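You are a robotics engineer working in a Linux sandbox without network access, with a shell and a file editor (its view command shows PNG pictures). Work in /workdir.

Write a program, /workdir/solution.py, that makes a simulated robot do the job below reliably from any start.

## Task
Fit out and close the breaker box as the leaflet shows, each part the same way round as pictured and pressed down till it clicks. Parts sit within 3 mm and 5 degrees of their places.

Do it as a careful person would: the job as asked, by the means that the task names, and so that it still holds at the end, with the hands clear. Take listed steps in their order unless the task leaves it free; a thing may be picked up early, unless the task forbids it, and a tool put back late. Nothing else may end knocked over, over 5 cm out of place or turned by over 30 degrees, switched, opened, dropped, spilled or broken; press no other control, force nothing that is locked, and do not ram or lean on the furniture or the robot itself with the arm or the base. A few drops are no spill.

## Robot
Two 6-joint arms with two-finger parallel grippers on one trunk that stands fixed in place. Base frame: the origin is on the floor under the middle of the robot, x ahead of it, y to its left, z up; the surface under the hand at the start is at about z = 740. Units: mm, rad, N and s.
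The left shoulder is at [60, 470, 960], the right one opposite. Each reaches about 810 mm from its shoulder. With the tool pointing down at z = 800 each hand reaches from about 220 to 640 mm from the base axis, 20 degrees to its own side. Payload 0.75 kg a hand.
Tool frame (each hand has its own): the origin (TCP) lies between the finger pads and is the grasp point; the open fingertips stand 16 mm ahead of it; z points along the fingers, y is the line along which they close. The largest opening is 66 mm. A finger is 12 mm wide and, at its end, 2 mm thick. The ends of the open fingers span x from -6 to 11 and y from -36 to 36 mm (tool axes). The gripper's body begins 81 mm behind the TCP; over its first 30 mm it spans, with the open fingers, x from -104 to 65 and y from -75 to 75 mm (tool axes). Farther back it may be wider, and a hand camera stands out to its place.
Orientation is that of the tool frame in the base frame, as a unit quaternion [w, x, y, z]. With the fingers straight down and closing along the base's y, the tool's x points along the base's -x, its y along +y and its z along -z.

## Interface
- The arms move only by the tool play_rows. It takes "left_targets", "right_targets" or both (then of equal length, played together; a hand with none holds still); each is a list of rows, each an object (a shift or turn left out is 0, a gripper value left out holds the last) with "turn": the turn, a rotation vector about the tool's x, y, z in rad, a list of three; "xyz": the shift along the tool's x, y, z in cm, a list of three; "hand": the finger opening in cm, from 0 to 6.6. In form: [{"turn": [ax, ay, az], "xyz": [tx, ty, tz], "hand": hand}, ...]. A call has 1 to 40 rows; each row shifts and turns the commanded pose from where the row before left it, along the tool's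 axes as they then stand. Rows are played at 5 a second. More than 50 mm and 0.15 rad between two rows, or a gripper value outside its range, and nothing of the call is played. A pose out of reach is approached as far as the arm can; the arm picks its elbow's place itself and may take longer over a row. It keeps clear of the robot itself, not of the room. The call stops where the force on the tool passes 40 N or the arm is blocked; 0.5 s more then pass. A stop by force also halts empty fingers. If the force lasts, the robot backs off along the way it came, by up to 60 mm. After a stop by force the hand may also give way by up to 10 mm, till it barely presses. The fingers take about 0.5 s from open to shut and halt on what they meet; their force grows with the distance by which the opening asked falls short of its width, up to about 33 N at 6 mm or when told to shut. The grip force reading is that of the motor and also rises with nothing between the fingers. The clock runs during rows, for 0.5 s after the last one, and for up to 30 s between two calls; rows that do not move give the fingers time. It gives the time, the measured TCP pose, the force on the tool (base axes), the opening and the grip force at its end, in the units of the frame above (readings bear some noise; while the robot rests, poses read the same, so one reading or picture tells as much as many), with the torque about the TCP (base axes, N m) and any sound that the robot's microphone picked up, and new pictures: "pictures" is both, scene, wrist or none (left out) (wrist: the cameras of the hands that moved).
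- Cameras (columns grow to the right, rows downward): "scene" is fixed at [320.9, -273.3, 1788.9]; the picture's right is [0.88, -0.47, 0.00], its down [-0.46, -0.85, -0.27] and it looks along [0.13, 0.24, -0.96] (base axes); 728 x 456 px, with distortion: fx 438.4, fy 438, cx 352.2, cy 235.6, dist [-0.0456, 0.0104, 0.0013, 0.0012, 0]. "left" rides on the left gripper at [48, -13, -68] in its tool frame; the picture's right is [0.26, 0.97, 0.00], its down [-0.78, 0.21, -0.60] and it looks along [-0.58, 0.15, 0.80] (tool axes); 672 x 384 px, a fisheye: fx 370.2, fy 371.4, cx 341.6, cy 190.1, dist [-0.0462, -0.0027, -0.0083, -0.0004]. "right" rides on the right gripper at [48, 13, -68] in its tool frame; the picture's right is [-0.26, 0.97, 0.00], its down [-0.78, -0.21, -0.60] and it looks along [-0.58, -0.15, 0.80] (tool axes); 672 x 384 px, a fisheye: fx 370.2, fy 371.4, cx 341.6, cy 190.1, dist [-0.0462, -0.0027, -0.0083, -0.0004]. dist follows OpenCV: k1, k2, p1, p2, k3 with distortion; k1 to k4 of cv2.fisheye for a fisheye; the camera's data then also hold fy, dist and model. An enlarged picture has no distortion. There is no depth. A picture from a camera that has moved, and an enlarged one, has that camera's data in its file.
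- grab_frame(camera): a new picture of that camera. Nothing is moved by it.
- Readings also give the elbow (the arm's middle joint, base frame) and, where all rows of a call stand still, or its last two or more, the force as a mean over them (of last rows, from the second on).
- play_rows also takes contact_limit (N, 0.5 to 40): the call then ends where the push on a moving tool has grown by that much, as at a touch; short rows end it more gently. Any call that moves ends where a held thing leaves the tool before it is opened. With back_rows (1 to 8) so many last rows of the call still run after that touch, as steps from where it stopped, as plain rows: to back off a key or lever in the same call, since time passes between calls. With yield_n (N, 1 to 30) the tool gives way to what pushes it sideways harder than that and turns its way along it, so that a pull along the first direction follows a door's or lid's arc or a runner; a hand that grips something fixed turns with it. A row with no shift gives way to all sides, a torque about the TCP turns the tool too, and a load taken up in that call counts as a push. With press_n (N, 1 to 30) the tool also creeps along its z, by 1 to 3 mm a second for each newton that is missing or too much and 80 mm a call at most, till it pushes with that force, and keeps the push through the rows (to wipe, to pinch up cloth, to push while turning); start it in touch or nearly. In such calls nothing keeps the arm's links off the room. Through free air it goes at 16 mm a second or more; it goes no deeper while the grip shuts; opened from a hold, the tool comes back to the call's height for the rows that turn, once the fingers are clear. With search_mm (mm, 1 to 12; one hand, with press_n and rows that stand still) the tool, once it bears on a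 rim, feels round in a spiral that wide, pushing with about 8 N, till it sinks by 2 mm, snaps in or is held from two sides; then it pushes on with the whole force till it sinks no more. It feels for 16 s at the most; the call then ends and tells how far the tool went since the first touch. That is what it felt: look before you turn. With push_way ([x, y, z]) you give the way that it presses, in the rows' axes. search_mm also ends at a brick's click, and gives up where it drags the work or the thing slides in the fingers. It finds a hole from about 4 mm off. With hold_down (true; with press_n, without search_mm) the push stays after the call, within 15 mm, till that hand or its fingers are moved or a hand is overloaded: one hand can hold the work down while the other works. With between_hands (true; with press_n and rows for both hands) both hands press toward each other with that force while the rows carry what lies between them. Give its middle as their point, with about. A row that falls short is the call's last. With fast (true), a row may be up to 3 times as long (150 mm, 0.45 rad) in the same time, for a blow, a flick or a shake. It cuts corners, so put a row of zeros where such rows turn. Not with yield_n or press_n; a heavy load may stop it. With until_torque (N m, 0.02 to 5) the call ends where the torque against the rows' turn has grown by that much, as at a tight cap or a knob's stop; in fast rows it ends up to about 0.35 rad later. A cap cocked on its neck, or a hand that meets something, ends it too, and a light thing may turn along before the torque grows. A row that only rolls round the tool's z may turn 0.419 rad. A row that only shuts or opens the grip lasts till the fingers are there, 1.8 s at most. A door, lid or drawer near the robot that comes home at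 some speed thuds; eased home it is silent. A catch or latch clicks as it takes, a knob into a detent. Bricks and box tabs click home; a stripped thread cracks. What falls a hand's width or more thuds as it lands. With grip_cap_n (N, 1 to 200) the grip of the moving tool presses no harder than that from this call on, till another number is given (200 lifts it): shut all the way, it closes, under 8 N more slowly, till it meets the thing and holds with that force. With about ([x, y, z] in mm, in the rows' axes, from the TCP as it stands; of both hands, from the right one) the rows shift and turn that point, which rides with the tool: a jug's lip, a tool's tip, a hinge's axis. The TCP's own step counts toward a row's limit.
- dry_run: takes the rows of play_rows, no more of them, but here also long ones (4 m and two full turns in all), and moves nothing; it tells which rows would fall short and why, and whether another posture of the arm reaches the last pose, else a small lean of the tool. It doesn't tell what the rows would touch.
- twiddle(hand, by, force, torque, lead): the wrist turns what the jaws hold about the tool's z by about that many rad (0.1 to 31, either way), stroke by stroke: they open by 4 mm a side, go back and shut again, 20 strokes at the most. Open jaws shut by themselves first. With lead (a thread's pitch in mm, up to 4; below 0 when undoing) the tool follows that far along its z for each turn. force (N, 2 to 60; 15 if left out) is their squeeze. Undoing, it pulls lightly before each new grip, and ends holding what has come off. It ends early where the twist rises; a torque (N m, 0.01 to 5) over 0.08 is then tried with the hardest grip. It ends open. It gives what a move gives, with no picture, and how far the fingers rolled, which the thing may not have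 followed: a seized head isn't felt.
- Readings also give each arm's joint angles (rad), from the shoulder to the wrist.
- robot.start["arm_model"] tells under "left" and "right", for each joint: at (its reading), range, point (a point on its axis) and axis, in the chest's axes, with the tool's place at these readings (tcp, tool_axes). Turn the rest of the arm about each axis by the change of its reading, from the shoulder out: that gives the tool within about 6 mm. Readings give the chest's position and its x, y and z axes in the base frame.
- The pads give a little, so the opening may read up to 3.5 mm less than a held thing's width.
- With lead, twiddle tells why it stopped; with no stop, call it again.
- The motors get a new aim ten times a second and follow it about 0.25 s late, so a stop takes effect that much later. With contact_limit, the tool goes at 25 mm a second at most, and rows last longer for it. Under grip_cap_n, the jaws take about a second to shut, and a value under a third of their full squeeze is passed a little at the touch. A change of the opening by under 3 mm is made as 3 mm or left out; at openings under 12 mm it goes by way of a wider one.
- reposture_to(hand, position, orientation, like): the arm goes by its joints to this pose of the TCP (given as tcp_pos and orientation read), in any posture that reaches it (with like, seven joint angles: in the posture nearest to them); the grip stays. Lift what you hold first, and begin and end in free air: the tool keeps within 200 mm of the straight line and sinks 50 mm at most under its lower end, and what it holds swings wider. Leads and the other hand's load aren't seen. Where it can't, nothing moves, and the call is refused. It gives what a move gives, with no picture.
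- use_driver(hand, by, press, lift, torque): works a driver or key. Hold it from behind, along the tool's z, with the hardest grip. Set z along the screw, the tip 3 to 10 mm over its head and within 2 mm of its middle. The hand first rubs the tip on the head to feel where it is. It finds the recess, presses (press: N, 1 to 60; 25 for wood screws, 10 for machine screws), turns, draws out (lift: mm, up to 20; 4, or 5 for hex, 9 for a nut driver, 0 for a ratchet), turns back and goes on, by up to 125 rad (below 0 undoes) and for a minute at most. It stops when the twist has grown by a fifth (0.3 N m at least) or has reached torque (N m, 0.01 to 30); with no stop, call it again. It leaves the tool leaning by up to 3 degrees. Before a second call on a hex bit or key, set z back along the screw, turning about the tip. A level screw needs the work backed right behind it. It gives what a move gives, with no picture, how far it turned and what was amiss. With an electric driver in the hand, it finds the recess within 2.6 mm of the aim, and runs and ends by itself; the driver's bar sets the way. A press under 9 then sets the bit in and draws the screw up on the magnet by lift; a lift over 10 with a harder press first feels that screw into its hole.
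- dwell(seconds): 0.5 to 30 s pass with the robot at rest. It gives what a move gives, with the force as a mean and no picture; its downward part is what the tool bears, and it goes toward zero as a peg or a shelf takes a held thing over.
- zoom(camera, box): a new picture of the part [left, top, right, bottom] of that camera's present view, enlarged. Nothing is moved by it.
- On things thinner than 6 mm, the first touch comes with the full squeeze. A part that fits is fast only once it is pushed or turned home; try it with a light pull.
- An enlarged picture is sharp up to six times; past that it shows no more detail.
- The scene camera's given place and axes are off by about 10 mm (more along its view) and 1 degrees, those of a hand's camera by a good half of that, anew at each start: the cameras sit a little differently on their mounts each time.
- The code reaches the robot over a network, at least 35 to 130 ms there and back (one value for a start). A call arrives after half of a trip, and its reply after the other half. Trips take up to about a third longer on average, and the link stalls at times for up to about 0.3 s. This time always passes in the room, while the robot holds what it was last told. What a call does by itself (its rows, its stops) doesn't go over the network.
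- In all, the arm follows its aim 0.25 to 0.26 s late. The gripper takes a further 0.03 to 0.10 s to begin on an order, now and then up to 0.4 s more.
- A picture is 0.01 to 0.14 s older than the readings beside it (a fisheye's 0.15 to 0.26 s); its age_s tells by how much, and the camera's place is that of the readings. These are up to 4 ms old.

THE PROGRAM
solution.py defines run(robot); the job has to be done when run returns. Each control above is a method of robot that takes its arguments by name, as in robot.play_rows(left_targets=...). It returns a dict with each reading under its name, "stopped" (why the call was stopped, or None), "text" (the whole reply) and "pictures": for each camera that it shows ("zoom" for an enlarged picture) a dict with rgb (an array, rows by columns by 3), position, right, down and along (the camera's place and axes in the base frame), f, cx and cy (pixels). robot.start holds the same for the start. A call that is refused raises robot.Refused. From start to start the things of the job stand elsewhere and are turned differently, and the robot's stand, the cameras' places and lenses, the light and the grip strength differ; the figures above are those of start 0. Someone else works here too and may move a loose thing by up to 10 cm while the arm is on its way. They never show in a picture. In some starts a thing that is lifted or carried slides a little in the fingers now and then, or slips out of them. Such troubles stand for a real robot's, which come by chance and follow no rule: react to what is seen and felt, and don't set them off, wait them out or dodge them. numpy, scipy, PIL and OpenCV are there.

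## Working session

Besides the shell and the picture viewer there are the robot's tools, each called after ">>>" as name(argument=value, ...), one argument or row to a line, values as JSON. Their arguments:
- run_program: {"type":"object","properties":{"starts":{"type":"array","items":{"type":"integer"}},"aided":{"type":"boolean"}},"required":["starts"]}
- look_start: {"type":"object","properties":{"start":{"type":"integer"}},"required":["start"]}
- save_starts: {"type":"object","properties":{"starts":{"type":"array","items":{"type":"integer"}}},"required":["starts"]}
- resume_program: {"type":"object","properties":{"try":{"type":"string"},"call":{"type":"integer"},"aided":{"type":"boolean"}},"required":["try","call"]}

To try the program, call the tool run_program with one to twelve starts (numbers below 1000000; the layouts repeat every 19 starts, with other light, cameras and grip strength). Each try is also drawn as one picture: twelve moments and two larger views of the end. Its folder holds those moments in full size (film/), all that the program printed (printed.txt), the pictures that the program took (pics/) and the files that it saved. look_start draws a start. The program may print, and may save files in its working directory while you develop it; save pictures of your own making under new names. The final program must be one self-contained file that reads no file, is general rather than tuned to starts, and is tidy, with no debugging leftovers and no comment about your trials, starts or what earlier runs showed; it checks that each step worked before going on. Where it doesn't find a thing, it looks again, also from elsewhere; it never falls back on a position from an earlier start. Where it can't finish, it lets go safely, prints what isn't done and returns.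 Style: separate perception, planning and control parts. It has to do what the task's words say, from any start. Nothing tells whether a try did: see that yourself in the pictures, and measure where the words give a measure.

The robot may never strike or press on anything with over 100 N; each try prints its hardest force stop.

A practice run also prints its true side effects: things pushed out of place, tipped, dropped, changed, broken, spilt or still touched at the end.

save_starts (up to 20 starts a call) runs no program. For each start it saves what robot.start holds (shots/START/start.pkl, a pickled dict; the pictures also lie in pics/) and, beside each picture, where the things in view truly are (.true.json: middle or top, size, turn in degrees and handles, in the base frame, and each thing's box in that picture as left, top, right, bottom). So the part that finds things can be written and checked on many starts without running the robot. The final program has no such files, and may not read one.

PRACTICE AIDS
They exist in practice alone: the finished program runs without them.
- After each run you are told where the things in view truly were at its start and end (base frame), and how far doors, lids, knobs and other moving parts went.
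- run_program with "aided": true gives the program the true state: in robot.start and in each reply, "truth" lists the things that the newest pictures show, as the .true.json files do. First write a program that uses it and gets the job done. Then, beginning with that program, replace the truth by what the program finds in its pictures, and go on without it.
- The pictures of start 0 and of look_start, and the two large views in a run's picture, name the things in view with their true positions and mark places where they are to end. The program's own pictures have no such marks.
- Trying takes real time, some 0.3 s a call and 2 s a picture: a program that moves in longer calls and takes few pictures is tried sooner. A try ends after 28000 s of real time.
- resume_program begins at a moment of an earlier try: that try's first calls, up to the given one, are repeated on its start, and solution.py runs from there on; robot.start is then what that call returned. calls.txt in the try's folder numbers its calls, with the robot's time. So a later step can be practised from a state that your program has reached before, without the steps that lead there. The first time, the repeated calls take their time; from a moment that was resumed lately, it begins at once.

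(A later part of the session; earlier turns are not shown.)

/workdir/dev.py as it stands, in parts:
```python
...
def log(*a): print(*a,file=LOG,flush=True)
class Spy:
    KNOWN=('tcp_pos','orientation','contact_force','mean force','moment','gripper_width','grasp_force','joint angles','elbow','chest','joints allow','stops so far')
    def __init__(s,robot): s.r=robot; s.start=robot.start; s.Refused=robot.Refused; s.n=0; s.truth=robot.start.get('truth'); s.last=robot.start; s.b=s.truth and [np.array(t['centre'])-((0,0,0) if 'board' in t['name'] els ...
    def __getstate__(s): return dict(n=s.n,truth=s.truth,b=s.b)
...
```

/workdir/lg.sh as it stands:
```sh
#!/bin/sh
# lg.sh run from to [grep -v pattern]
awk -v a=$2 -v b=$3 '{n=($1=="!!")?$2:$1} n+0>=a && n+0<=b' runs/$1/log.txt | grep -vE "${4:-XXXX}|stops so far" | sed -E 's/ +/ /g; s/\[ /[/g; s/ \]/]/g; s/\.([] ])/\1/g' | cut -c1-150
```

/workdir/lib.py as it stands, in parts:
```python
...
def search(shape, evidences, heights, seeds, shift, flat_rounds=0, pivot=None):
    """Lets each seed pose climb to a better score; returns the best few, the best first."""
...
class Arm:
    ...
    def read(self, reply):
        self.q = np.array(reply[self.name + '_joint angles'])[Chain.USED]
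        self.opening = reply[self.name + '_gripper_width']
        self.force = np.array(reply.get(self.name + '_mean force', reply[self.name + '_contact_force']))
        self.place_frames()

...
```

>>> run_program(
  starts=[115,117,119,122,123,125,129,130,132,133,145],
  aided=true,
)

```text
start 115: the program ran to its end; ended at 1985 s after 1372 calls; force stops 0; side effects: none; picture: runs/029_start115/film.png
truly, at the start (base frame, mm): neutral bar middle [480.0, -185.0, 763.0], turned -90.0 degrees; earth bar middle [480.0, -280.0, 763.0], turned -90.0 degrees; cable entry middle [418.0, -165.0, 757.0], turned -90.0 degrees; cable entry middle [375.0, -41.0, 753.0], turned -163.0 degrees; red-lever main switch middle [615.0, 365.0, 783.0], turned -90.0 degrees; blue-lever safety switch middle [667.0, 286.0, 766.0], turned 29.0 degrees; orange-lever breaker middle [475.0, 300.0, 783.0], turned -90.0 degrees; black-lever breaker middle [475.0, 400.0, 783.0], turned -90.0 degrees; black-lever breaker middle [475.0, 250.0, 783.0], turned -90.0 degrees; green-lever breaker middle [475.0, 350.0, 783.0], turned -90.0 degrees; green-lever breaker middle [475.0, 200.0, 783.0], turned -90.0 degrees; comb busbar middle [428.0, 20.0, 763.0], turned -90.0 degrees; front cover middle [610.0, -260.0, 778.0], turned -90.0 degrees; blanking plate middle [367.0, -291.0, 746.0], turned 173.0 degrees; blanking plate middle [401.0, -365.0, 754.0], turned 41.0 degrees; breaker box board middle [540.0, 20.0, 748.0], turned -90.0 degrees
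truly, at the end (base frame, mm): neutral bar middle [655.0, 67.0, 766.0], turned -90.0 degrees; earth bar middle [655.0, -29.0, 766.0], turned -90.0 degrees; cable entry middle [521.0, 79.0, 763.0], turned -91.0 degrees; cable entry middle [521.0, -41.0, 763.0], turned 90.0 degrees; red-lever main switch middle [597.0, 100.0, 789.0], turned -90.0 degrees; blue-lever safety switch middle [597.0, 64.0, 790.0], turned -90.0 degrees; orange-lever breaker middle [597.0, 37.0, 790.0], turned -89.0 degrees; black-lever breaker middle [597.0, 1.0, 790.0], turned -90.0 degrees; black-lever breaker middle [597.0, 19.0, 790.0], turned -90.0 degrees; green-lever breaker middle [597.0, -35.0, 790.0], turned -90.0 degrees; green-lever breaker middle [597.0, -17.0, 790.0], turned -91.0 degrees; comb busbar middle [562.0, 10.0, 799.0], turned -90.0 degrees; front cover middle [597.0, 19.0, 802.0], turned -90.0 degrees; blanking plate middle [597.0, -71.0, 820.0], turned -90.0 degrees; blanking plate middle [597.0, -53.0, 820.0], turned -90.0 degrees; brown carton left bottom flap middle [433.0, -875.0, 748.0], turned to 0.0 degrees (shut 90.0, open 0.0)
truly, parts that move: brown carton left bottom flap turns from 90 (shut) to 0 (open) degrees: 0 at the start, 0 to 0 on the way, 0 at the end
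Setback: the black breaker does not click
The breaker box is fitted out and closed.

start 117: the program ran to its end; ended at 1710 s after 1107 calls; force stops 0; side effects: none; picture: runs/029_start117/film.png
truly, at the start (base frame, mm): neutral bar middle [321.0, -77.0, 750.0], turned -88.0 degrees; earth bar middle [430.0, -330.0, 763.0], turned -90.0 degrees; cable entry middle [368.0, -215.0, 757.0], turned -90.0 degrees; cable entry middle [424.0, -183.0, 755.0], turned 176.0 degrees; red-lever main switch middle [660.0, 320.0, 764.0], turned 0.0 degrees; blue-lever safety switch middle [667.0, 135.0, 763.0], turned 0.0 degrees; orange-lever breaker middle [425.0, 250.0, 783.0], turned -90.0 degrees; black-lever breaker middle [425.0, 350.0, 783.0], turned -90.0 degrees; black-lever breaker middle [425.0, 200.0, 783.0], turned -90.0 degrees; green-lever breaker middle [425.0, 300.0, 783.0], turned -90.0 degrees; green-lever breaker middle [425.0, 150.0, 783.0], turned -90.0 degrees; comb busbar middle [378.0, -30.0, 763.0], turned -90.0 degrees; front cover middle [560.0, -310.0, 778.0], turned -90.0 degrees; blanking plate middle [368.0, -355.0, 754.0], turned -90.0 degrees; blanking plate middle [428.0, -417.0, 754.0], turned -123.0 degrees; breaker box board middle [490.0, -30.0, 748.0], turned -90.0 degrees
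truly, at the end (base frame, mm): neutral bar middle [604.0, 19.0, 766.0], turned 91.0 degrees; earth bar middle [604.0, -77.0, 766.0], turned 90.0 degrees; cable entry middle [469.0, 31.0, 763.0], turned 90.0 degrees; cable entry middle [469.0, -89.0, 763.0], turned 90.0 degrees; red-lever main switch middle [546.0, 52.0, 789.0], turned -89.0 degrees; blue-lever safety switch middle [546.0, 16.0, 789.0], turned -89.0 degrees; orange-lever breaker middle [546.0, -11.0, 790.0], turned -90.0 degrees; black-lever breaker middle [546.0, -29.0, 790.0], turned -91.0 degrees; black-lever breaker middle [546.0, -47.0, 790.0], turned -91.0 degrees; green-lever breaker middle [546.0, -83.0, 790.0], turned -90.0 degrees; green-lever breaker middle [546.0, -65.0, 789.0], turned -91.0 degrees; comb busbar middle [510.0, -38.0, 799.0], turned -90.0 degrees; front cover middle [546.0, -29.0, 802.0], turned -90.0 degrees; blanking plate middle [546.0, -119.0, 820.0], turned 90.0 degrees; blanking plate middle [546.0, -101.0, 820.0], turned 90.0 degrees; brown carton left bottom flap middle [383.0, -925.0, 748.0], turned to 0.0 degrees (shut 90.0, open 0.0)
truly, parts that move: brown carton left bottom flap turns from 90 (shut) to 0 (open) degrees: 0 at the start, 0 to 0 on the way, 0 at the end
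Setback: the cable entry is not where it was
Setback: the blanking plate does not go home
The breaker box is fitted out and closed.

start 119: the program ran to its end; ended at 1463 s after 974 calls; force stops 1, the hardest at 40 N; side effects: none; picture: runs/029_start119/film.png
truly, at the start (base frame, mm): neutral bar middle [480.0, -185.0, 763.0], turned -90.0 degrees; earth bar middle [491.0, -258.0, 754.0], turned -167.0 degrees; cable entry middle [418.0, -165.0, 757.0], turned -90.0 degrees; cable entry middle [368.0, -146.0, 752.0], turned 56.0 degrees; red-lever main switch middle [615.0, 365.0, 783.0], turned -90.0 degrees; blue-lever safety switch middle [712.0, 250.0, 764.0], turned 5.0 degrees; orange-lever breaker middle [475.0, 300.0, 783.0], turned -90.0 degrees; black-lever breaker middle [475.0, 400.0, 783.0], turned -90.0 degrees; black-lever breaker middle [475.0, 250.0, 783.0], turned -90.0 degrees; green-lever breaker middle [475.0, 350.0, 783.0], turned -90.0 degrees; green-lever breaker middle [475.0, 200.0, 783.0], turned -90.0 degrees; comb busbar middle [428.0, 20.0, 763.0], turned -90.0 degrees; front cover middle [610.0, -260.0, 778.0], turned -90.0 degrees; blanking plate middle [418.0, -305.0, 754.0], turned -90.0 degrees; blanking plate middle [369.0, -374.0, 751.0], turned 58.0 degrees; breaker box board middle [540.0, 20.0, 748.0], turned -90.0 degrees
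truly, at the end (base frame, mm): neutral bar middle [654.0, 67.0, 766.0], turned -90.0 degrees; earth bar middle [654.0, -29.0, 766.0], turned 90.0 degrees; cable entry middle [520.0, 79.0, 763.0], turned -90.0 degrees; cable entry middle [520.0, -41.0, 763.0], turned -90.0 degrees; red-lever main switch middle [596.0, 100.0, 790.0], turned -90.0 degrees; blue-lever safety switch middle [596.0, 64.0, 790.0], turned -90.0 degrees; orange-lever breaker middle [597.0, 37.0, 790.0], turned -90.0 degrees; black-lever breaker middle [596.0, 19.0, 790.0], turned -91.0 degrees; black-lever breaker middle [596.0, 1.0, 790.0], turned -90.0 degrees; green-lever breaker middle [596.0, -35.0, 790.0], turned -90.0 degrees; green-lever breaker middle [596.0, -17.0, 790.0], turned -90.0 degrees; comb busbar middle [561.0, 10.0, 799.0], turned -90.0 degrees; front cover middle [596.0, 19.0, 802.0], turned -90.0 degrees; blanking plate middle [596.0, -71.0, 820.0], turned 90.0 degrees; blanking plate middle [596.0, -53.0, 820.0], turned -90.0 degrees; brown carton left bottom flap middle [433.0, -875.0, 748.0], turned to 0.0 degrees (shut 90.0, open 0.0)
truly, parts that move: brown carton left bottom flap turns from 90 (shut) to 0 (open) degrees: 0 at the start, 0 to 0 on the way, 0 at the end
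The breaker box is fitted out and closed.

start 122: the program ran to its end; ended at 1867 s after 1188 calls; force stops 0; side effects: none; picture: runs/029_start122/film.png
truly, at the start (base frame, mm): neutral bar middle [480.0, -135.0, 763.0], turned -90.0 degrees; earth bar middle [480.0, -230.0, 763.0], turned -90.0 degrees; cable entry middle [393.0, -86.0, 755.0], turned 0.0 degrees; cable entry middle [364.0, -27.0, 750.0], turned -66.0 degrees; red-lever main switch middle [686.0, 355.0, 766.0], turned -38.0 degrees; blue-lever safety switch middle [709.0, 270.0, 764.0], turned 0.0 degrees; orange-lever breaker middle [475.0, 350.0, 783.0], turned -90.0 degrees; black-lever breaker middle [475.0, 450.0, 783.0], turned -90.0 degrees; black-lever breaker middle [475.0, 300.0, 783.0], turned -90.0 degrees; green-lever breaker middle [475.0, 400.0, 783.0], turned -90.0 degrees; green-lever breaker middle [475.0, 250.0, 783.0], turned -90.0 degrees; comb busbar middle [428.0, 70.0, 763.0], turned -90.0 degrees; front cover middle [610.0, -210.0, 778.0], turned -90.0 degrees; blanking plate middle [418.0, -255.0, 754.0], turned -90.0 degrees; blanking plate middle [400.0, -361.0, 749.0], turned 91.0 degrees; breaker box board middle [540.0, 70.0, 748.0], turned -90.0 degrees
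truly, at the end (base frame, mm): neutral bar middle [654.0, 117.0, 766.0], turned -90.0 degrees; earth bar middle [654.0, 21.0, 766.0], turned -90.0 degrees; cable entry middle [520.0, 129.0, 763.0], turned 90.0 degrees; cable entry middle [520.0, 9.0, 763.0], turned 90.0 degrees; red-lever main switch middle [596.0, 150.0, 790.0], turned -91.0 degrees; blue-lever safety switch middle [596.0, 114.0, 789.0], turned -90.0 degrees; orange-lever breaker middle [596.0, 87.0, 790.0], turned -90.0 degrees; black-lever breaker middle [596.0, 51.0, 790.0], turned -90.0 degrees; black-lever breaker middle [596.0, 69.0, 790.0], turned -90.0 degrees; green-lever breaker middle [596.0, 15.0, 790.0], turned -90.0 degrees; green-lever breaker middle [596.0, 33.0, 789.0], turned -91.0 degrees; comb busbar middle [561.0, 60.0, 799.0], turned -90.0 degrees; front cover middle [596.0, 69.0, 802.0], turned -90.0 degrees; blanking plate middle [596.0, -3.0, 820.0], turned 89.0 degrees; blanking plate middle [596.0, -21.0, 820.0], turned -91.0 degrees; brown carton left bottom flap middle [433.0, -825.0, 748.0], turned to 0.0 degrees (shut 90.0, open 0.0)
truly, parts that move: brown carton left bottom flap turns from 90 (shut) to 0 (open) degrees: 0 at the start, 0 to 0 on the way, 0 at the end
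Setback: the cable entry is not where it was
The breaker box is fitted out and closed.

start 123: the program ran to its end; ended at 2094 s after 1410 calls; force stops 1, the hardest at 40 N; side effects: none; picture: runs/029_start123/film.png
truly, at the start (base frame, mm): neutral bar middle [466.0, -137.0, 754.0], turned -16.0 degrees; earth bar middle [480.0, -280.0, 763.0], turned -90.0 degrees; cable entry middle [367.0, -78.0, 747.0], turned 84.0 degrees; cable entry middle [410.0, -253.0, 755.0], turned 151.0 degrees; red-lever main switch middle [688.0, 369.0, 766.0], turned -9.0 degrees; blue-lever safety switch middle [683.0, 236.0, 766.0], turned -12.0 degrees; orange-lever breaker middle [475.0, 300.0, 783.0], turned -90.0 degrees; black-lever breaker middle [475.0, 400.0, 783.0], turned -90.0 degrees; black-lever breaker middle [475.0, 250.0, 783.0], turned -90.0 degrees; green-lever breaker middle [475.0, 350.0, 783.0], turned -90.0 degrees; green-lever breaker middle [475.0, 200.0, 783.0], turned -90.0 degrees; comb busbar middle [428.0, 20.0, 763.0], turned -90.0 degrees; front cover middle [668.0, -272.0, 778.0], turned -95.0 degrees; blanking plate middle [418.0, -305.0, 754.0], turned -90.0 degrees; blanking plate middle [407.0, -401.0, 751.0], turned -147.0 degrees; breaker box board middle [540.0, 20.0, 748.0], turned -90.0 degrees
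truly, at the end (base frame, mm): neutral bar middle [654.0, 67.0, 766.0], turned 90.0 degrees; earth bar middle [654.0, -29.0, 766.0], turned -90.0 degrees; cable entry middle [520.0, -41.0, 763.0], turned -90.0 degrees; cable entry middle [519.0, 79.0, 763.0], turned 90.0 degrees; red-lever main switch middle [596.0, 100.0, 790.0], turned -90.0 degrees; blue-lever safety switch middle [596.0, 64.0, 790.0], turned -90.0 degrees; orange-lever breaker middle [596.0, 37.0, 790.0], turned -90.0 degrees; black-lever breaker middle [596.0, 1.0, 790.0], turned -90.0 degrees; black-lever breaker middle [596.0, 19.0, 789.0], turned -90.0 degrees; green-lever breaker middle [596.0, -35.0, 790.0], turned -90.0 degrees; green-lever breaker middle [596.0, -17.0, 790.0], turned -90.0 degrees; comb busbar middle [561.0, 10.0, 799.0], turned -90.0 degrees; front cover middle [596.0, 19.0, 802.0], turned -90.0 degrees; blanking plate middle [596.0, -53.0, 820.0], turned 91.0 degrees; blanking plate middle [596.0, -71.0, 820.0], turned -90.0 degrees; brown carton left bottom flap middle [433.0, -875.0, 748.0], turned to 0.0 degrees (shut 90.0, open 0.0)
truly, parts that move: brown carton left bottom flap turns from 90 (shut) to 0 (open) degrees: 0 at the start, 0 to 0 on the way, 0 at the end
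Setback: the blanking plate does not go home
The breaker box is fitted out and closed.

start 125: the program ran to its end; ended at 0 s after 0 calls; force stops 0; side effects: none; picture: runs/029_start125/film.png
truly, at the start (base frame, mm): neutral bar middle [480.0, -185.0, 763.0], turned -90.0 degrees; earth bar middle [472.0, -238.0, 754.0], turned -177.0 degrees; cable entry middle [401.0, -36.0, 755.0], turned -86.0 degrees; cable entry middle [409.0, -153.0, 755.0], turned 166.0 degrees; red-lever main switch middle [615.0, 365.0, 783.0], turned -90.0 degrees; blue-lever safety switch middle [701.0, 363.0, 766.0], turned -6.0 degrees; orange-lever breaker middle [475.0, 300.0, 783.0], turned -90.0 degrees; black-lever breaker middle [475.0, 400.0, 783.0], turned -90.0 degrees; black-lever breaker middle [475.0, 250.0, 783.0], turned -90.0 degrees; green-lever breaker middle [475.0, 350.0, 783.0], turned -90.0 degrees; green-lever breaker middle [475.0, 200.0, 783.0], turned -90.0 degrees; comb busbar middle [428.0, 20.0, 763.0], turned -90.0 degrees; front cover middle [610.0, -260.0, 778.0], turned -90.0 degrees; blanking plate middle [418.0, -305.0, 754.0], turned -90.0 degrees; blanking plate middle [440.0, -372.0, 754.0], turned -9.0 degrees; blue work t-shirt middle [573.0, 613.0, 788.0], its own corners (two of the hem, then the upper outer ends) [[564.0, 707.0, 747.0], [592.0, 603.0, 746.0], [443.0, 693.0, 756.0], [632.0, 682.0, 745.0]], the middle of its top edge [540.0, 502.0, 748.0], 12% lying open
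truly, at the end (base frame, mm): neutral bar middle [480.0, -185.0, 763.0], turned -90.0 degrees; earth bar middle [472.0, -238.0, 754.0], turned -177.0 degrees; cable entry middle [401.0, -36.0, 755.0], turned -86.0 degrees; cable entry middle [409.0, -153.0, 755.0], turned 166.0 degrees; red-lever main switch middle [615.0, 365.0, 783.0], turned -90.0 degrees; blue-lever safety switch middle [701.0, 363.0, 766.0], turned -6.0 degrees; orange-lever breaker middle [475.0, 300.0, 783.0], turned -90.0 degrees; black-lever breaker middle [475.0, 400.0, 783.0], turned -90.0 degrees; black-lever breaker middle [475.0, 250.0, 783.0], turned -90.0 degrees; green-lever breaker middle [475.0, 350.0, 783.0], turned -90.0 degrees; green-lever breaker middle [475.0, 200.0, 783.0], turned -90.0 degrees; comb busbar middle [428.0, 20.0, 763.0], turned -90.0 degrees; front cover middle [610.0, -260.0, 778.0], turned -90.0 degrees; blanking plate middle [418.0, -305.0, 754.0], turned -90.0 degrees; blanking plate middle [440.0, -372.0, 754.0], turned -9.0 degrees; blue work t-shirt middle [573.0, 613.0, 788.0], its own corners (two of the hem, then the upper outer ends) [[564.0, 707.0, 747.0], [592.0, 603.0, 746.0], [443.0, 693.0, 756.0], [632.0, 682.0, 745.0]], the middle of its top edge [540.0, 502.0, 748.0], 12% lying open
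CRASH

start 129: the program ran to its end; ended at 1654 s after 1142 calls; force stops 1, the hardest at 40 N; side effects: none; picture: runs/029_start129/film.png
truly, at the start (base frame, mm): neutral bar middle [430.0, -185.0, 763.0], turned -90.0 degrees; earth bar middle [394.0, -244.0, 754.0], turned 7.0 degrees; cable entry middle [368.0, -165.0, 757.0], turned -90.0 degrees; cable entry middle [319.0, -247.0, 752.0], turned 39.0 degrees; red-lever main switch middle [658.0, 354.0, 764.0], turned 0.0 degrees; blue-lever safety switch middle [565.0, 235.0, 783.0], turned -90.0 degrees; orange-lever breaker middle [425.0, 300.0, 783.0], turned -90.0 degrees; black-lever breaker middle [425.0, 400.0, 783.0], turned -90.0 degrees; black-lever breaker middle [425.0, 250.0, 783.0], turned -90.0 degrees; green-lever breaker middle [425.0, 350.0, 783.0], turned -90.0 degrees; green-lever breaker middle [425.0, 200.0, 783.0], turned -90.0 degrees; comb busbar middle [378.0, 20.0, 763.0], turned -90.0 degrees; front cover middle [560.0, -260.0, 778.0], turned -90.0 degrees; blanking plate middle [368.0, -305.0, 754.0], turned -90.0 degrees; blanking plate middle [319.0, -402.0, 746.0], turned 8.0 degrees; breaker box board middle [490.0, 20.0, 748.0], turned -90.0 degrees
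truly, at the end (base frame, mm): neutral bar middle [603.0, 68.0, 766.0], turned -90.0 degrees; earth bar middle [604.0, -28.0, 766.0], turned 91.0 degrees; cable entry middle [469.0, 80.0, 763.0], turned -90.0 degrees; cable entry middle [469.0, -40.0, 763.0], turned -90.0 degrees; red-lever main switch middle [545.0, 101.0, 790.0], turned -89.0 degrees; blue-lever safety switch middle [545.0, 65.0, 790.0], turned -90.0 degrees; orange-lever breaker middle [545.0, 38.0, 790.0], turned -89.0 degrees; black-lever breaker middle [545.0, 2.0, 790.0], turned -90.0 degrees; black-lever breaker middle [545.0, 20.0, 790.0], turned -89.0 degrees; green-lever breaker middle [546.0, -16.0, 790.0], turned -90.0 degrees; green-lever breaker middle [546.0, -34.0, 790.0], turned -90.0 degrees; comb busbar middle [510.0, 11.0, 799.0], turned -90.0 degrees; front cover middle [545.0, 20.0, 802.0], turned -90.0 degrees; blanking plate middle [546.0, -52.0, 820.0], turned 90.0 degrees; blanking plate middle [546.0, -70.0, 820.0], turned -90.0 degrees; brown carton left bottom flap middle [383.0, -875.0, 748.0], turned to 0.0 degrees (shut 90.0, open 0.0)
truly, parts that move: brown carton left bottom flap turns from 90 (shut) to 0 (open) degrees: 0 at the start, 0 to 0 on the way, 0 at the end
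Setback: the left arm was stopped: stopped in row 5 (left hand): the held thing left the tool; the commanded pose is now the measured one
Setback: the blanking plate does not go home
The breaker box is fitted out and closed.

start 130: the program ran to its end; ended at 1990 s after 1349 calls; force stops 0; side effects: none; picture: runs/029_start130/film.png
truly, at the start (base frame, mm): neutral bar middle [530.0, -135.0, 763.0], turned -90.0 degrees; earth bar middle [530.0, -230.0, 763.0], turned -90.0 degrees; cable entry middle [438.0, -98.0, 755.0], turned -36.0 degrees; cable entry middle [468.0, -180.0, 757.0], turned -90.0 degrees; red-lever main switch middle [738.0, 381.0, 766.0], turned -4.0 degrees; blue-lever safety switch middle [738.0, 293.0, 766.0], turned 13.0 degrees; orange-lever breaker middle [525.0, 350.0, 783.0], turned -90.0 degrees; black-lever breaker middle [525.0, 450.0, 783.0], turned -90.0 degrees; black-lever breaker middle [525.0, 300.0, 783.0], turned -90.0 degrees; green-lever breaker middle [525.0, 400.0, 783.0], turned -90.0 degrees; green-lever breaker middle [525.0, 250.0, 783.0], turned -90.0 degrees; comb busbar middle [478.0, 70.0, 763.0], turned -90.0 degrees; front cover middle [660.0, -210.0, 778.0], turned -90.0 degrees; blanking plate middle [468.0, -255.0, 754.0], turned -90.0 degrees; blanking plate middle [489.0, -343.0, 753.0], turned -65.0 degrees; breaker box board middle [590.0, 70.0, 748.0], turned -90.0 degrees
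truly, at the end (base frame, mm): neutral bar middle [704.0, 117.0, 766.0], turned -90.0 degrees; earth bar middle [704.0, 21.0, 766.0], turned 91.0 degrees; cable entry middle [570.0, 9.0, 763.0], turned 90.0 degrees; cable entry middle [570.0, 129.0, 763.0], turned -90.0 degrees; red-lever main switch middle [646.0, 150.0, 790.0], turned -89.0 degrees; blue-lever safety switch middle [646.0, 114.0, 790.0], turned -89.0 degrees; orange-lever breaker middle [646.0, 87.0, 790.0], turned -89.0 degrees; black-lever breaker middle [646.0, 51.0, 790.0], turned -89.0 degrees; black-lever breaker middle [646.0, 69.0, 789.0], turned -89.0 degrees; green-lever breaker middle [646.0, 15.0, 790.0], turned -89.0 degrees; green-lever breaker middle [646.0, 33.0, 790.0], turned -89.0 degrees; comb busbar middle [611.0, 60.0, 799.0], turned -90.0 degrees; front cover middle [646.0, 69.0, 802.0], turned -90.0 degrees; blanking plate middle [646.0, -21.0, 820.0], turned -90.0 degrees; blanking plate middle [646.0, -3.0, 820.0], turned 90.0 degrees; brown carton left bottom flap middle [483.0, -825.0, 748.0], turned to 0.0 degrees (shut 90.0, open 0.0)
truly, parts that move: brown carton left bottom flap turns from 90 (shut) to 0 (open) degrees: 0 at the start, 0 to 0 on the way, 0 at the end
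Setback: the fingers were held up
Setback: there is no hold on the earth bar
The breaker box is fitted out and closed.

start 132: the program ran to its end; ended at 1866 s after 1179 calls; force stops 1, the hardest at 40 N; side effects: none; picture: runs/029_start132/film.png
truly, at the start (base frame, mm): neutral bar middle [430.0, -185.0, 763.0], turned -90.0 degrees; earth bar middle [430.0, -280.0, 763.0], turned -90.0 degrees; cable entry middle [379.0, -141.0, 755.0], turned 128.0 degrees; cable entry middle [316.0, -141.0, 752.0], turned -36.0 degrees; red-lever main switch middle [588.0, 307.0, 766.0], turned -94.0 degrees; blue-lever safety switch middle [565.0, 235.0, 783.0], turned -90.0 degrees; orange-lever breaker middle [425.0, 300.0, 783.0], turned -90.0 degrees; black-lever breaker middle [425.0, 400.0, 783.0], turned -90.0 degrees; black-lever breaker middle [425.0, 250.0, 783.0], turned -90.0 degrees; green-lever breaker middle [425.0, 350.0, 783.0], turned -90.0 degrees; green-lever breaker middle [425.0, 200.0, 783.0], turned -90.0 degrees; comb busbar middle [378.0, 20.0, 763.0], turned -90.0 degrees; front cover middle [560.0, -260.0, 778.0], turned -90.0 degrees; blanking plate middle [368.0, -305.0, 754.0], turned -90.0 degrees; blanking plate middle [396.0, -392.0, 754.0], turned 20.0 degrees; breaker box board middle [490.0, 20.0, 748.0], turned -90.0 degrees
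truly, at the end (base frame, mm): neutral bar middle [604.0, 67.0, 766.0], turned -90.0 degrees; earth bar middle [604.0, -29.0, 766.0], turned -91.0 degrees; cable entry middle [470.0, -41.0, 763.0], turned 90.0 degrees; cable entry middle [470.0, 79.0, 763.0], turned 90.0 degrees; red-lever main switch middle [546.0, 100.0, 790.0], turned -90.0 degrees; blue-lever safety switch middle [546.0, 64.0, 790.0], turned -90.0 degrees; orange-lever breaker middle [546.0, 37.0, 789.0], turned -89.0 degrees; black-lever breaker middle [546.0, 1.0, 789.0], turned -90.0 degrees; black-lever breaker middle [546.0, 19.0, 789.0], turned -89.0 degrees; green-lever breaker middle [546.0, -17.0, 790.0], turned -91.0 degrees; green-lever breaker middle [546.0, -35.0, 790.0], turned -90.0 degrees; comb busbar middle [511.0, 10.0, 799.0], turned -90.0 degrees; front cover middle [546.0, 19.0, 802.0], turned -90.0 degrees; blanking plate middle [546.0, -53.0, 820.0], turned 90.0 degrees; blanking plate middle [546.0, -71.0, 820.0], turned -90.0 degrees; brown carton left bottom flap middle [383.0, -875.0, 748.0], turned to 0.0 degrees (shut 90.0, open 0.0)
truly, parts that move: brown carton left bottom flap turns from 90 (shut) to 0 (open) degrees: 0 at the start, 0 to 0 on the way, 0 at the end
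Setback: the right arm was stopped: stopped in row 1 (right hand): the held thing left the tool; the commanded pose is now the measured one
The breaker box is fitted out and closed.

start 133: the program ran to its end; ended at 1682 s after 1179 calls; force stops 0; side effects: none; picture: runs/029_start133/film.png
truly, at the start (base frame, mm): neutral bar middle [430.0, -235.0, 763.0], turned -90.0 degrees; earth bar middle [430.0, -330.0, 763.0], turned -90.0 degrees; cable entry middle [353.0, -189.0, 755.0], turned -87.0 degrees; cable entry middle [368.0, -280.0, 757.0], turned -90.0 degrees; red-lever main switch middle [662.0, 293.0, 764.0], turned 0.0 degrees; blue-lever safety switch middle [642.0, 190.0, 766.0], turned 5.0 degrees; orange-lever breaker middle [425.0, 250.0, 783.0], turned -90.0 degrees; black-lever breaker middle [425.0, 350.0, 783.0], turned -90.0 degrees; black-lever breaker middle [425.0, 200.0, 783.0], turned -90.0 degrees; green-lever breaker middle [425.0, 300.0, 783.0], turned -90.0 degrees; green-lever breaker middle [425.0, 150.0, 783.0], turned -90.0 degrees; comb busbar middle [389.0, -89.0, 755.0], turned 6.0 degrees; front cover middle [560.0, -310.0, 778.0], turned -90.0 degrees; blanking plate middle [434.0, -187.0, 754.0], turned 91.0 degrees; blanking plate middle [368.0, -405.0, 754.0], turned -90.0 degrees; breaker box board middle [490.0, -30.0, 748.0], turned -90.0 degrees
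truly, at the end (base frame, mm): neutral bar middle [603.0, 19.0, 766.0], turned 91.0 degrees; earth bar middle [604.0, -77.0, 766.0], turned 90.0 degrees; cable entry middle [469.0, -90.0, 763.0], turned -89.0 degrees; cable entry middle [469.0, 30.0, 763.0], turned -90.0 degrees; red-lever main switch middle [545.0, 52.0, 790.0], turned -90.0 degrees; blue-lever safety switch middle [545.0, 16.0, 789.0], turned -90.0 degrees; orange-lever breaker middle [546.0, -11.0, 790.0], turned -90.0 degrees; black-lever breaker middle [545.0, -29.0, 790.0], turned -90.0 degrees; black-lever breaker middle [546.0, -47.0, 789.0], turned -91.0 degrees; green-lever breaker middle [546.0, -83.0, 790.0], turned -90.0 degrees; green-lever breaker middle [546.0, -65.0, 789.0], turned -90.0 degrees; comb busbar middle [510.0, -38.0, 799.0], turned -90.0 degrees; front cover middle [545.0, -29.0, 802.0], turned -90.0 degrees; blanking plate middle [546.0, -119.0, 820.0], turned 90.0 degrees; blanking plate middle [546.0, -101.0, 820.0], turned 90.0 degrees; brown carton left bottom flap middle [383.0, -925.0, 748.0], turned to 0.0 degrees (shut 90.0, open 0.0)
truly, parts that move: brown carton left bottom flap turns from 90 (shut) to 0 (open) degrees: 0 at the start, 0 to 0 on the way, 0 at the end
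Setback: the cable entry is not where it was
Setback: the right arm was stopped: stopped in row 5 (right hand): the held thing left the tool; the commanded pose is now the measured one
The breaker box is fitted out and closed.

start 145: the program ran to its end; ended at 1941 s after 1215 calls; force stops 1, the hardest at 40 N; side effects: none; picture: runs/029_start145/film.png
truly, at the start (base frame, mm): neutral bar middle [480.0, -235.0, 763.0], turned -90.0 degrees; earth bar middle [480.0, -330.0, 763.0], turned -90.0 degrees; cable entry middle [475.0, -77.0, 755.0], turned -164.0 degrees; cable entry middle [366.0, -152.0, 747.0], turned 88.0 degrees; red-lever main switch middle [698.0, 287.0, 766.0], turned 0.0 degrees; blue-lever safety switch middle [701.0, 197.0, 766.0], turned 0.0 degrees; orange-lever breaker middle [475.0, 250.0, 783.0], turned -90.0 degrees; black-lever breaker middle [475.0, 350.0, 783.0], turned -90.0 degrees; black-lever breaker middle [475.0, 200.0, 783.0], turned -90.0 degrees; green-lever breaker middle [475.0, 300.0, 783.0], turned -90.0 degrees; green-lever breaker middle [475.0, 150.0, 783.0], turned -90.0 degrees; comb busbar middle [428.0, -30.0, 763.0], turned -90.0 degrees; front cover middle [610.0, -310.0, 778.0], turned -90.0 degrees; blanking plate middle [418.0, -355.0, 754.0], turned -90.0 degrees; blanking plate middle [395.0, -453.0, 751.0], turned -6.0 degrees; breaker box board middle [540.0, -30.0, 748.0], turned -90.0 degrees
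truly, at the end (base frame, mm): neutral bar middle [654.0, 19.0, 766.0], turned -91.0 degrees; earth bar middle [654.0, -77.0, 766.0], turned -91.0 degrees; cable entry middle [520.0, 31.0, 763.0], turned 90.0 degrees; cable entry middle [520.0, -89.0, 763.0], turned 90.0 degrees; red-lever main switch middle [596.0, 52.0, 790.0], turned -90.0 degrees; blue-lever safety switch middle [596.0, 16.0, 790.0], turned -90.0 degrees; orange-lever breaker middle [596.0, -11.0, 790.0], turned -90.0 degrees; black-lever breaker middle [596.0, -47.0, 790.0], turned -90.0 degrees; black-lever breaker middle [596.0, -29.0, 790.0], turned -90.0 degrees; green-lever breaker middle [596.0, -65.0, 789.0], turned -91.0 degrees; green-lever breaker middle [596.0, -83.0, 790.0], turned -91.0 degrees; comb busbar middle [561.0, -38.0, 799.0], turned -90.0 degrees; front cover middle [596.0, -29.0, 802.0], turned -90.0 degrees; blanking plate middle [596.0, -101.0, 820.0], turned 90.0 degrees; blanking plate middle [596.0, -119.0, 820.0], turned -90.0 degrees; brown carton left bottom flap middle [433.0, -925.0, 748.0], turned to 0.0 degrees (shut 90.0, open 0.0)
truly, parts that move: brown carton left bottom flap turns from 90 (shut) to 0 (open) degrees: 0 at the start, 0 to 0 on the way, 0 at the end
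Setback: the main switch had to be pushed free
The breaker box is fitted out and closed.
```

```bash
cd /workdir; tail -5 runs/029_start125/log.txt | cut -c1-160; for s in 117 123 129; do a=$(grep "SETBACK the blank" runs/029_start$s/log.txt | cut -d' ' -f1); echo "-- $s"; ./lg.sh 029_start$s $((a-42)) $((a)) "glance|  fit|held|survey|base\?|travel|lifted|put True|shift in" | cut -c1-100 | awk '/lying/{f=1} f' | grep -v -E "press (18|22)"; done
```

```text
    def __init__(s,robot): s.r=robot; s.start=robot.start; s.Refused=robot.Refused; s.n=0; s.truth=robot.start.get('truth'); s.last=robot.start; s.b=s.truth and
                                                                                                                                                                
IndexError: list index out of range

END {}
-- 117
1008 lying <blankin [-123 -325 6] t0/0 err [-0.7 0.4 -0.1] dy0> v1008 right 50.00 0.66
1010 lower 4.85 [0.4 0 5.4] [-1.9 -1.5 3.1]
1011 lower 2.43 [-0.5 -0.3 2.1] [-3.7 -2.2 3.9]
1012 lower 0.00 [-0.6 0.3 -0.8] [-2 -1.8 4.1]
1012 at grasp [-0.6 0.3 -0.8] [-2 -1.8 4.1]
1013 gripped 50.00 48.70 [-1 -0.2 -1]
1016 carrying <blankin [-124 -325 36] t0/0 err [-0.3 0.7 -0] dy0> v1016
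1021 carrying <blankin [54 -93 94] t1/0 err [-0.6 -0.6 -2.2] dy-1> v1021
1021 lined up [-1.3 0.5 -2.3]
1025 carrying <blankin [56 -89 79] t0/0 err [-0.4 -0.3 -0.9] dy0> v1025
1025 lined up [-0.1 0 0.9]
1026 lower 3.92 [-0.5 -0.8 2.3] [-5.3 -5.1 3.3]
1027 lower 0.96 [2.4 -1.7 1.8] [-2.4 -0.9 3.8]
1028 lower -2.00 [2.2 -1.2 1.4] [-13.3 -7.1 6.1]
1029 press 10.00 [2.6 -0.9 2] [-2.2 -0.9 11] 48.70
1030 press 14.00 [2.3 -1.1 0.9] [6.1 2.6 14.3] 48.70
1033 press 26.00 [2.2 -1.2 0.4] [9.6 5.1 26.4] 48.70
1039 carrying <blankin [59 -89 82] t1/1 err [-0.5 -0.4 -1.1] dy0> v1039
1039 SETBACK the blanking plate does not go home 
-- 123
1246 lying <blankin [-134 -422 3] t12/14 err [-0.7 -0.2 0.3] dy2> v1246 right 17.60 2.54
1249 lower 4.31 [-1.2 -0.7 3.3] [-4.5 -2.1 3.6]
1250 lower 2.16 [0.4 0.4 3.3] [1.1 1.2 0.5]
1251 lower 0.00 [0.6 0.2 0.4] [-1.3 -1 3.6]
1251 at grasp [0.6 0.2 0.4] [-1.3 -1 3.6]
1252 gripped 17.60 16.70 [1.5 0.6 0.6]
1255 carrying <blankin [-132 -421 35] t12/15 err [-0.8 0.5 -0] dy1> v1255
1260 carrying <blankin [-8 -69 85] t0/4 err [0.4 -0.5 -1.3] dy-0> v1260
1262 lined up [0.4 0.7 -0.3]
1263 lower 3.12 [-1.1 -2.1 0.9] [-9.2 -11.3 0.5]
1263 lower 0.56 [-1.1 -2.1 0.9] [-9.2 -11.3 0.5]
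1264 lower -2.00 [0.5 0.3 -0.6] [-4.3 -5.3 3.4]
1265 slide [0.9 -1.6 -0.8] [-4.5 -4.1 3.5]
1266 slide [0.7 -2 -0.9] [0.4 0.3 1.9]
1267 slide [1.1 -1.6 -0.2] [-9.2 -11.5 1]
1268 press 10.00 [0.7 -2.3 -0.9] [-0.7 -3.3 12.6] 16.50
1269 press 14.00 [0.8 -2.1 -0.9] [-2.8 -3.8 17.5] 16.50
1272 press 26.00 [0.4 -2.7 -1.6] [-2 -5.8 23.6] 16.50
1278 carrying <blankin [-9 -67 89] t1/2 err [0.1 -0.4 -0.7] dy-0> v1278
1278 SETBACK the blanking plate does not go home 
-- 129
989 lying <blankin [-171 -422 -2] t0/0 err [-0.2 -0.3 -0.1] dy-0> v989 right 50.00 1.07
991 lower 4.28 [0 -0.4 3.1] [-5.1 -2.1 4.2]
991 lower 2.14 [0 -0.4 3.1] [-5.1 -2.1 4.2]
992 lower 0.00 [-1 -0.1 -0.8] [-4.4 -1.2 4.3]
992 at grasp [-1 -0.1 -0.8] [-4.4 -1.2 4.3]
993 gripped 50.00 48.90 [-0.2 0.1 -1.2]
996 carrying <blankin [-172 -423 28] t1/0 err [0.5 -0.6 -0.2] dy-0> v996
1002 carrying <blankin [22 -72 79] t2/2 err [0.3 -1.2 -1.9] dy0> v1002
1002 lined up [-0.5 0.3 -1.8]
1003 lower 2.15 [1.1 -0.7 3] [-5.7 -3.4 0.7]
1004 lower 0.08 [0.6 0.5 -0] [-11.2 -6.4 2.1]
1005 lower -2.00 [-0.2 0.5 -1.7] [-1.2 -0.8 2]
1006 slide [0 -0.5 -1.1] [-5.6 -3.7 1.2]
1007 press 10.00 [1 -0.9 -0.9] [-3.7 -0.8 12.4] 48.90
1008 press 14.00 [1.2 -1.1 -1.4] [7 3.5 17.7] 48.90
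1011 press 26.00 [1 -1.9 -1.8] [-1.8 0.2 24.7] 48.90
1017 carrying <blankin [27 -69 90] t2/2 err [0.8 -0.4 1.4] dy0> v1017
1017 SETBACK the blanking plate does not go home 
```

```bash
cd /workdir && grep -h "absent" runs/02[89]_start*/log.txt | cut -c1-120; grep -l "absent" runs/02[89]_start*/log.txt; for s in 119 123 129 132 145; do a=$(grep "!!.*40 N" runs/029_start$s/log.txt | awk '{print $2}'); echo "-- $s $a" $(grep -A1 "!!.*40 N" runs/029_start$s/log.txt | tail -1| cut -c1-90); done
```

```text
582   absent <safety  [ 20. 278.  36.] t0/0 err [-65.9  20.9   0.6] dy2> v582
147   absent <cable e [-81. -95.   9.] t0/180 err [49.5 -2.3 -0.2]> v147
71   absent <cable e [-123. -185.    9.] t1/90 err [-56.7 -32.3   1.8]> v71
231   absent <cable e [-131.  -80.    9.] t180/180 err [-15.9  82.   -0.2]> v231
110   absent <cable e [-137. -159.    7.] t88/90 err [-31.1  94.9  -0.1]> v110
runs/028_start112/log.txt
runs/028_start128/log.txt
runs/029_start117/log.txt
runs/029_start122/log.txt
runs/029_start133/log.txt
-- 119 954 954 haul [0. 0. 0.] [-12.3 -0.4 0.7] [ 16.9 -10.5 -3.4] 7.60
-- 123 1396 1396 haul [0. 0. 0.] [-26. 0.4 0.1] [16.9 -9.9 -2.6] 7.50
-- 129 1128 1128 haul [0. 0. 0.] [-19.2 -0.5 -0.8] [ 15.9 -13.6 1.1] 7.60
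-- 132 1166 1166 haul [0. 0. 0.] [-29.2 -1.5 1.1] [ 8.6 -5.7 4.4] 7.60
-- 145 1201 1201 haul [0. 0. 0.] [-20.7 -0.3 0.3] [16.5 10.4 -1.9] 7.80
```

```bash
cd /workdir && python3 - <<'E'
s=open('dev.py').read()
s=s.replace("s.b=s.truth and [np.array(t['centre'])-((0,0,0) if 'board' in t['name'] else (55,0,19)) for t in s.truth if 'breaker box' in t['name']][0]","s.b=s.truth and ([np.array(t['centre'])-((0,0,0) if 'board' in t['name'] else (55,0,19)) for t in s.truth if 'breaker box' in t['name']]+[np.array(t['centre'])-(-65,280,35) for t in s.truth if 'orange' in t['name']]+[np.zeros(3)])[0]")
open('dev.py','w').write(s)
E
cat > tmp/pl.py <<'E'
import glob,re,numpy as np,sys
V=lambda s:np.fromstring(s,sep=' ')
for r in sorted(glob.glob('runs/'+sys.argv[1]+'_start*')):
    L=open(r+'/log.txt').read(); parts=re.split(r'=====.*blanking plate',L)[1:]
    for k,p in enumerate(parts):
        p=p.split('=====')[0]
        for a in p.split('put True')[1:]:
            a=a.split('SETBACK')[0]; pre=a.split(' press ')[0]
            e=re.findall(r' t(\S+) err \[(.*?)\]',pre); m=re.findall(r'(?:lower \S+|slide|wiggle \S+) \[(.*?)\]',pre); pr=re.findall(r'press (\S+) \[(.*?)\] \[.*?\] (\S+)',a)
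            ok='snap' in a
            print(r[5:].replace('_start','/'),k,'OK ' if ok else 'BAD',e[-1][0] if e else '',V(e[-1][1]) if e else '',V(m[-1]),(pr[-1][0][:2],V(pr[-1][1]).tolist(),pr[-1][2][:2]) if pr else '',re.search(r'reach (\d+)',a).group(1) if 'reach' in a else '')
E
python3 tmp/pl.py "02[89]"
```

```text
028/101 0 OK  0/2 [ 0.2 -0.9 -0.8] [-0.4 -0.1  0.6] ('18', [-0.5, -0.4, -0.7], '48') 578
028/101 1 OK  1/0 [-0.6 -0.  -1.6] [ 0.1 -0.2 -0.9] ('14', [-0.7, -0.4, -1.8], '48') 566
028/105 0 OK  2/2 [ 0.5 -0.4  1.3] [0.4 0.3 2.4] ('14', [0.1, -0.1, 0.4], '48') 542
028/105 1 OK  2/2 [ 0.3 -0.3 -0.4] [ 0.4 -0.1 -0.1] ('14', [0.7, -0.2, -1.0], '49') 533
028/108 0 OK  2/3 [ 0.7 -0.4 -0.9] [-0.6  0.1  0.1] ('14', [-0.1, -0.9, -0.9], '48') 559
028/108 1 OK  3/3 [-0.1 -0.1 -0.1] [ 0.5 -0.2  1.1] ('14', [0.5, -0.9, -0.0], '48') 548
028/112 0 OK  3/2 [ 0.4 -0.2  0.9] [ 1.2 -1.1  1.9] ('14', [0.6, -0.9, -0.9], '48') 553
028/112 1 OK  2/3 [0.1 0.6 2.3] [ 0.  -0.5  2. ] ('18', [-0.3, -0.4, 0.4], '48') 581
028/114 0 OK  0/0 [ 0.1 -0.1 -0.6] [-0.3 -0.2  0.7] ('22', [-0.2, -0.3, -1.6], '49') 552
028/114 1 OK  1/1 [-0.7 -0.9 -0.6] [ 0.1 -0.2  0.5] ('10', [-0.7, -0.5, -2.1], '49') 546
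028/118 0 OK  0/3 [-0.1  0.2 -1.1] [-0.4 -0.7 -0.3] ('18', [-0.6, -0.4, -2.7], '48') 564
028/118 1 OK  1/1 [ 0.4  0.3 -1.7] [ 0.1 -0.6 -0.1] ('18', [0.6, -1.5, -2.3], '48') 555
028/120 0 BAD 0/9 [ 0.5 -1.  -0.8] [-0.3 -0.2  1.2] ('26', [-0.1, -1.5, -0.3], '48') 576
028/120 0 OK  1/1 [ 0.4  0.1 -0.1] [ 0.1 -0.8  0.5] ('14', [0.8, -1.4, 0.4], '48') 576
028/120 1 OK  1/1 [-0.2  0.3 -0.4] [ 0.4 -0.1  0.9] ('14', [0.2, -0.4, -0.6], '48') 572
028/121 0 OK  1/2 [ 0.3  1.  -1.1] [-0.4 -0.3 -0.3] ('18', [-0.3, -0.2, -2.4], '48') 523
028/121 1 OK  0/5 [ 0.7  1.4 -0.7] [1.4 0.8 2. ] ('22', [-1.3, 0.7, -2.7], '48') 504
028/126 0 OK  3/3 [-0.   0.8 -1.5] [ 0.3 -1.3 -1.1] ('10', [0.2, -2.1, -2.6], '48') 544
028/126 1 OK  3/4 [-0.3  0.  -0.7] [ 1.7 -0.   1.9] ('14', [-0.3, -1.2, -3.0], '48') 538
028/128 0 OK  1/1 [-0.5  0.  -1.1] [ 0.4 -0.   0.5] ('14', [-0.1, -0.5, -1.5], '48') 551
028/128 1 OK  1/0 [ 0.4 -0.2 -0. ] [0.2 0.8 0.6] ('18', [-0.2, -0.2, -0.7], '48') 540
028/97 0 OK  0/1 [-0.2 -0.3 -0.3] [ 0.9 -0.2  1.3] ('22', [0.6, 0.1, -0.2], '48') 552
028/97 1 OK  0/1 [-0.3 -0.2 -0.3] [ 0.4 -0.2  0.4] ('10', [0.3, -0.4, -1.0], '48') 540
029/115 0 OK  3/2 [-0.  -0.8  0. ] [ 0.2 -0.8  1.1] ('22', [0.0, -1.0, -0.4], '16') 564
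029/115 1 OK  3/3 [ 0.   0.6 -0.8] [0.4 1.  1.1] ('14', [0.1, 0.2, 0.3], '48') 568
029/117 0 OK  0/1 [ 0.   0.2 -1.1] [-0.3 -0.4  0.5] ('18', [0.5, -1.3, -2.2], '48') 545
029/117 1 BAD 0/0 [-0.4 -0.3 -0.9] [ 2.2 -1.2  1.4] ('26', [2.2, -1.2, 0.4], '48') 538
029/117 1 OK  1/1 [-0.2  0.  -0.3] [ 0.9 -0.1  0.7] ('18', [1.2, -0.3, -0.4], '48') 542
029/119 0 OK  3/3 [ 0.5  0.2 -2.1] [ 0.9 -1.3 -1.3] ('14', [0.7, -2.5, -3.3], '48') 573
029/119 1 OK  2/2 [ 0.1  0.1 -1.4] [-0.5  0.  -0.9] ('22', [-0.1, -1.3, -2.2], '48') 562
029/122 0 OK  3/4 [-0.5  2.2 -0.2] [-0.5  0.3  0.8] ('14', [0.3, 0.5, -1.3], '48') 560
029/122 1 OK  2/3 [ 0.  -0.2 -0.7] [-0.2  0.5  0.8] ('10', [-0.2, 0.9, -1.3], '48') 523
029/123 0 BAD 0/4 [ 0.4 -0.5 -1.3] [ 1.1 -1.6 -0.2] ('26', [0.4, -2.7, -1.6], '16') 569
029/123 0 OK  1/1 [ 0.9 -0.2 -1.1] [ 0.1 -0.9  0.5] ('18', [0.5, -2.4, -0.9], '16') 565
029/123 1 OK  1/1 [0.2 0.6 0.3] [ 1.7 -0.4  1.7] ('18', [0.7, -0.2, 0.5], '49') 574
029/129 0 BAD 2/2 [ 0.3 -1.2 -1.9] [ 0.  -0.5 -1.1] ('26', [1.0, -1.9, -1.8], '48') 553
029/129 0 OK  2/2 [ 0.1 -0.7 -1.2] [0.3 0.1 0.1] ('14', [-0.4, -0.5, -1.8], '48') 555
029/129 1 OK  2/2 [ 0.8  0.9 -0.8] [ 1.  -0.4 -0.9] ('18', [0.8, -0.0, -1.7], '48') 552
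029/130 0 OK  3/3 [-0.4 -0.2 -1.5] [ 0.  -0.5  0.4] ('14', [0.1, -1.2, -2.0], '48') 570
029/130 1 OK  4/3 [-0.4  0.6  0.2] [0.8 0.2 0.4] ('18', [0.8, -0.4, -1.1], '48') 562
029/132 0 OK  2/2 [ 0.5 -1.4  1.1] [ 0.4 -0.4  1.6] ('14', [0.2, -0.6, 0.4], '48') 546
029/132 1 OK  3/1 [-0.2 -0.2 -2.1] [ 0.1 -0.5 -1.5] ('22', [0.0, -1.0, -4.0], '49') 534
029/133 0 OK  1/0 [-0.2  0.1 -0.9] [0.1 0.2 0.9] ('14', [0.6, -0.1, -0.4], '49') 553
029/133 1 OK  0/0 [-0.8 -0.8 -0.8] [ 1.  -0.1  0.8] ('10', [1.0, -0.2, 0.5], '49') 544
029/145 0 OK  3/2 [ 0.1 -0.1 -0.7] [-0.1 -0.4  0.7] ('10', [-0.2, 0.1, -0.7], '49') 545
029/145 1 OK  2/1 [ 0.   0.3 -0.4] [-0.5 -0.3  0.5] ('18', [-0.5, -1.5, -1.7], '49') 539
```

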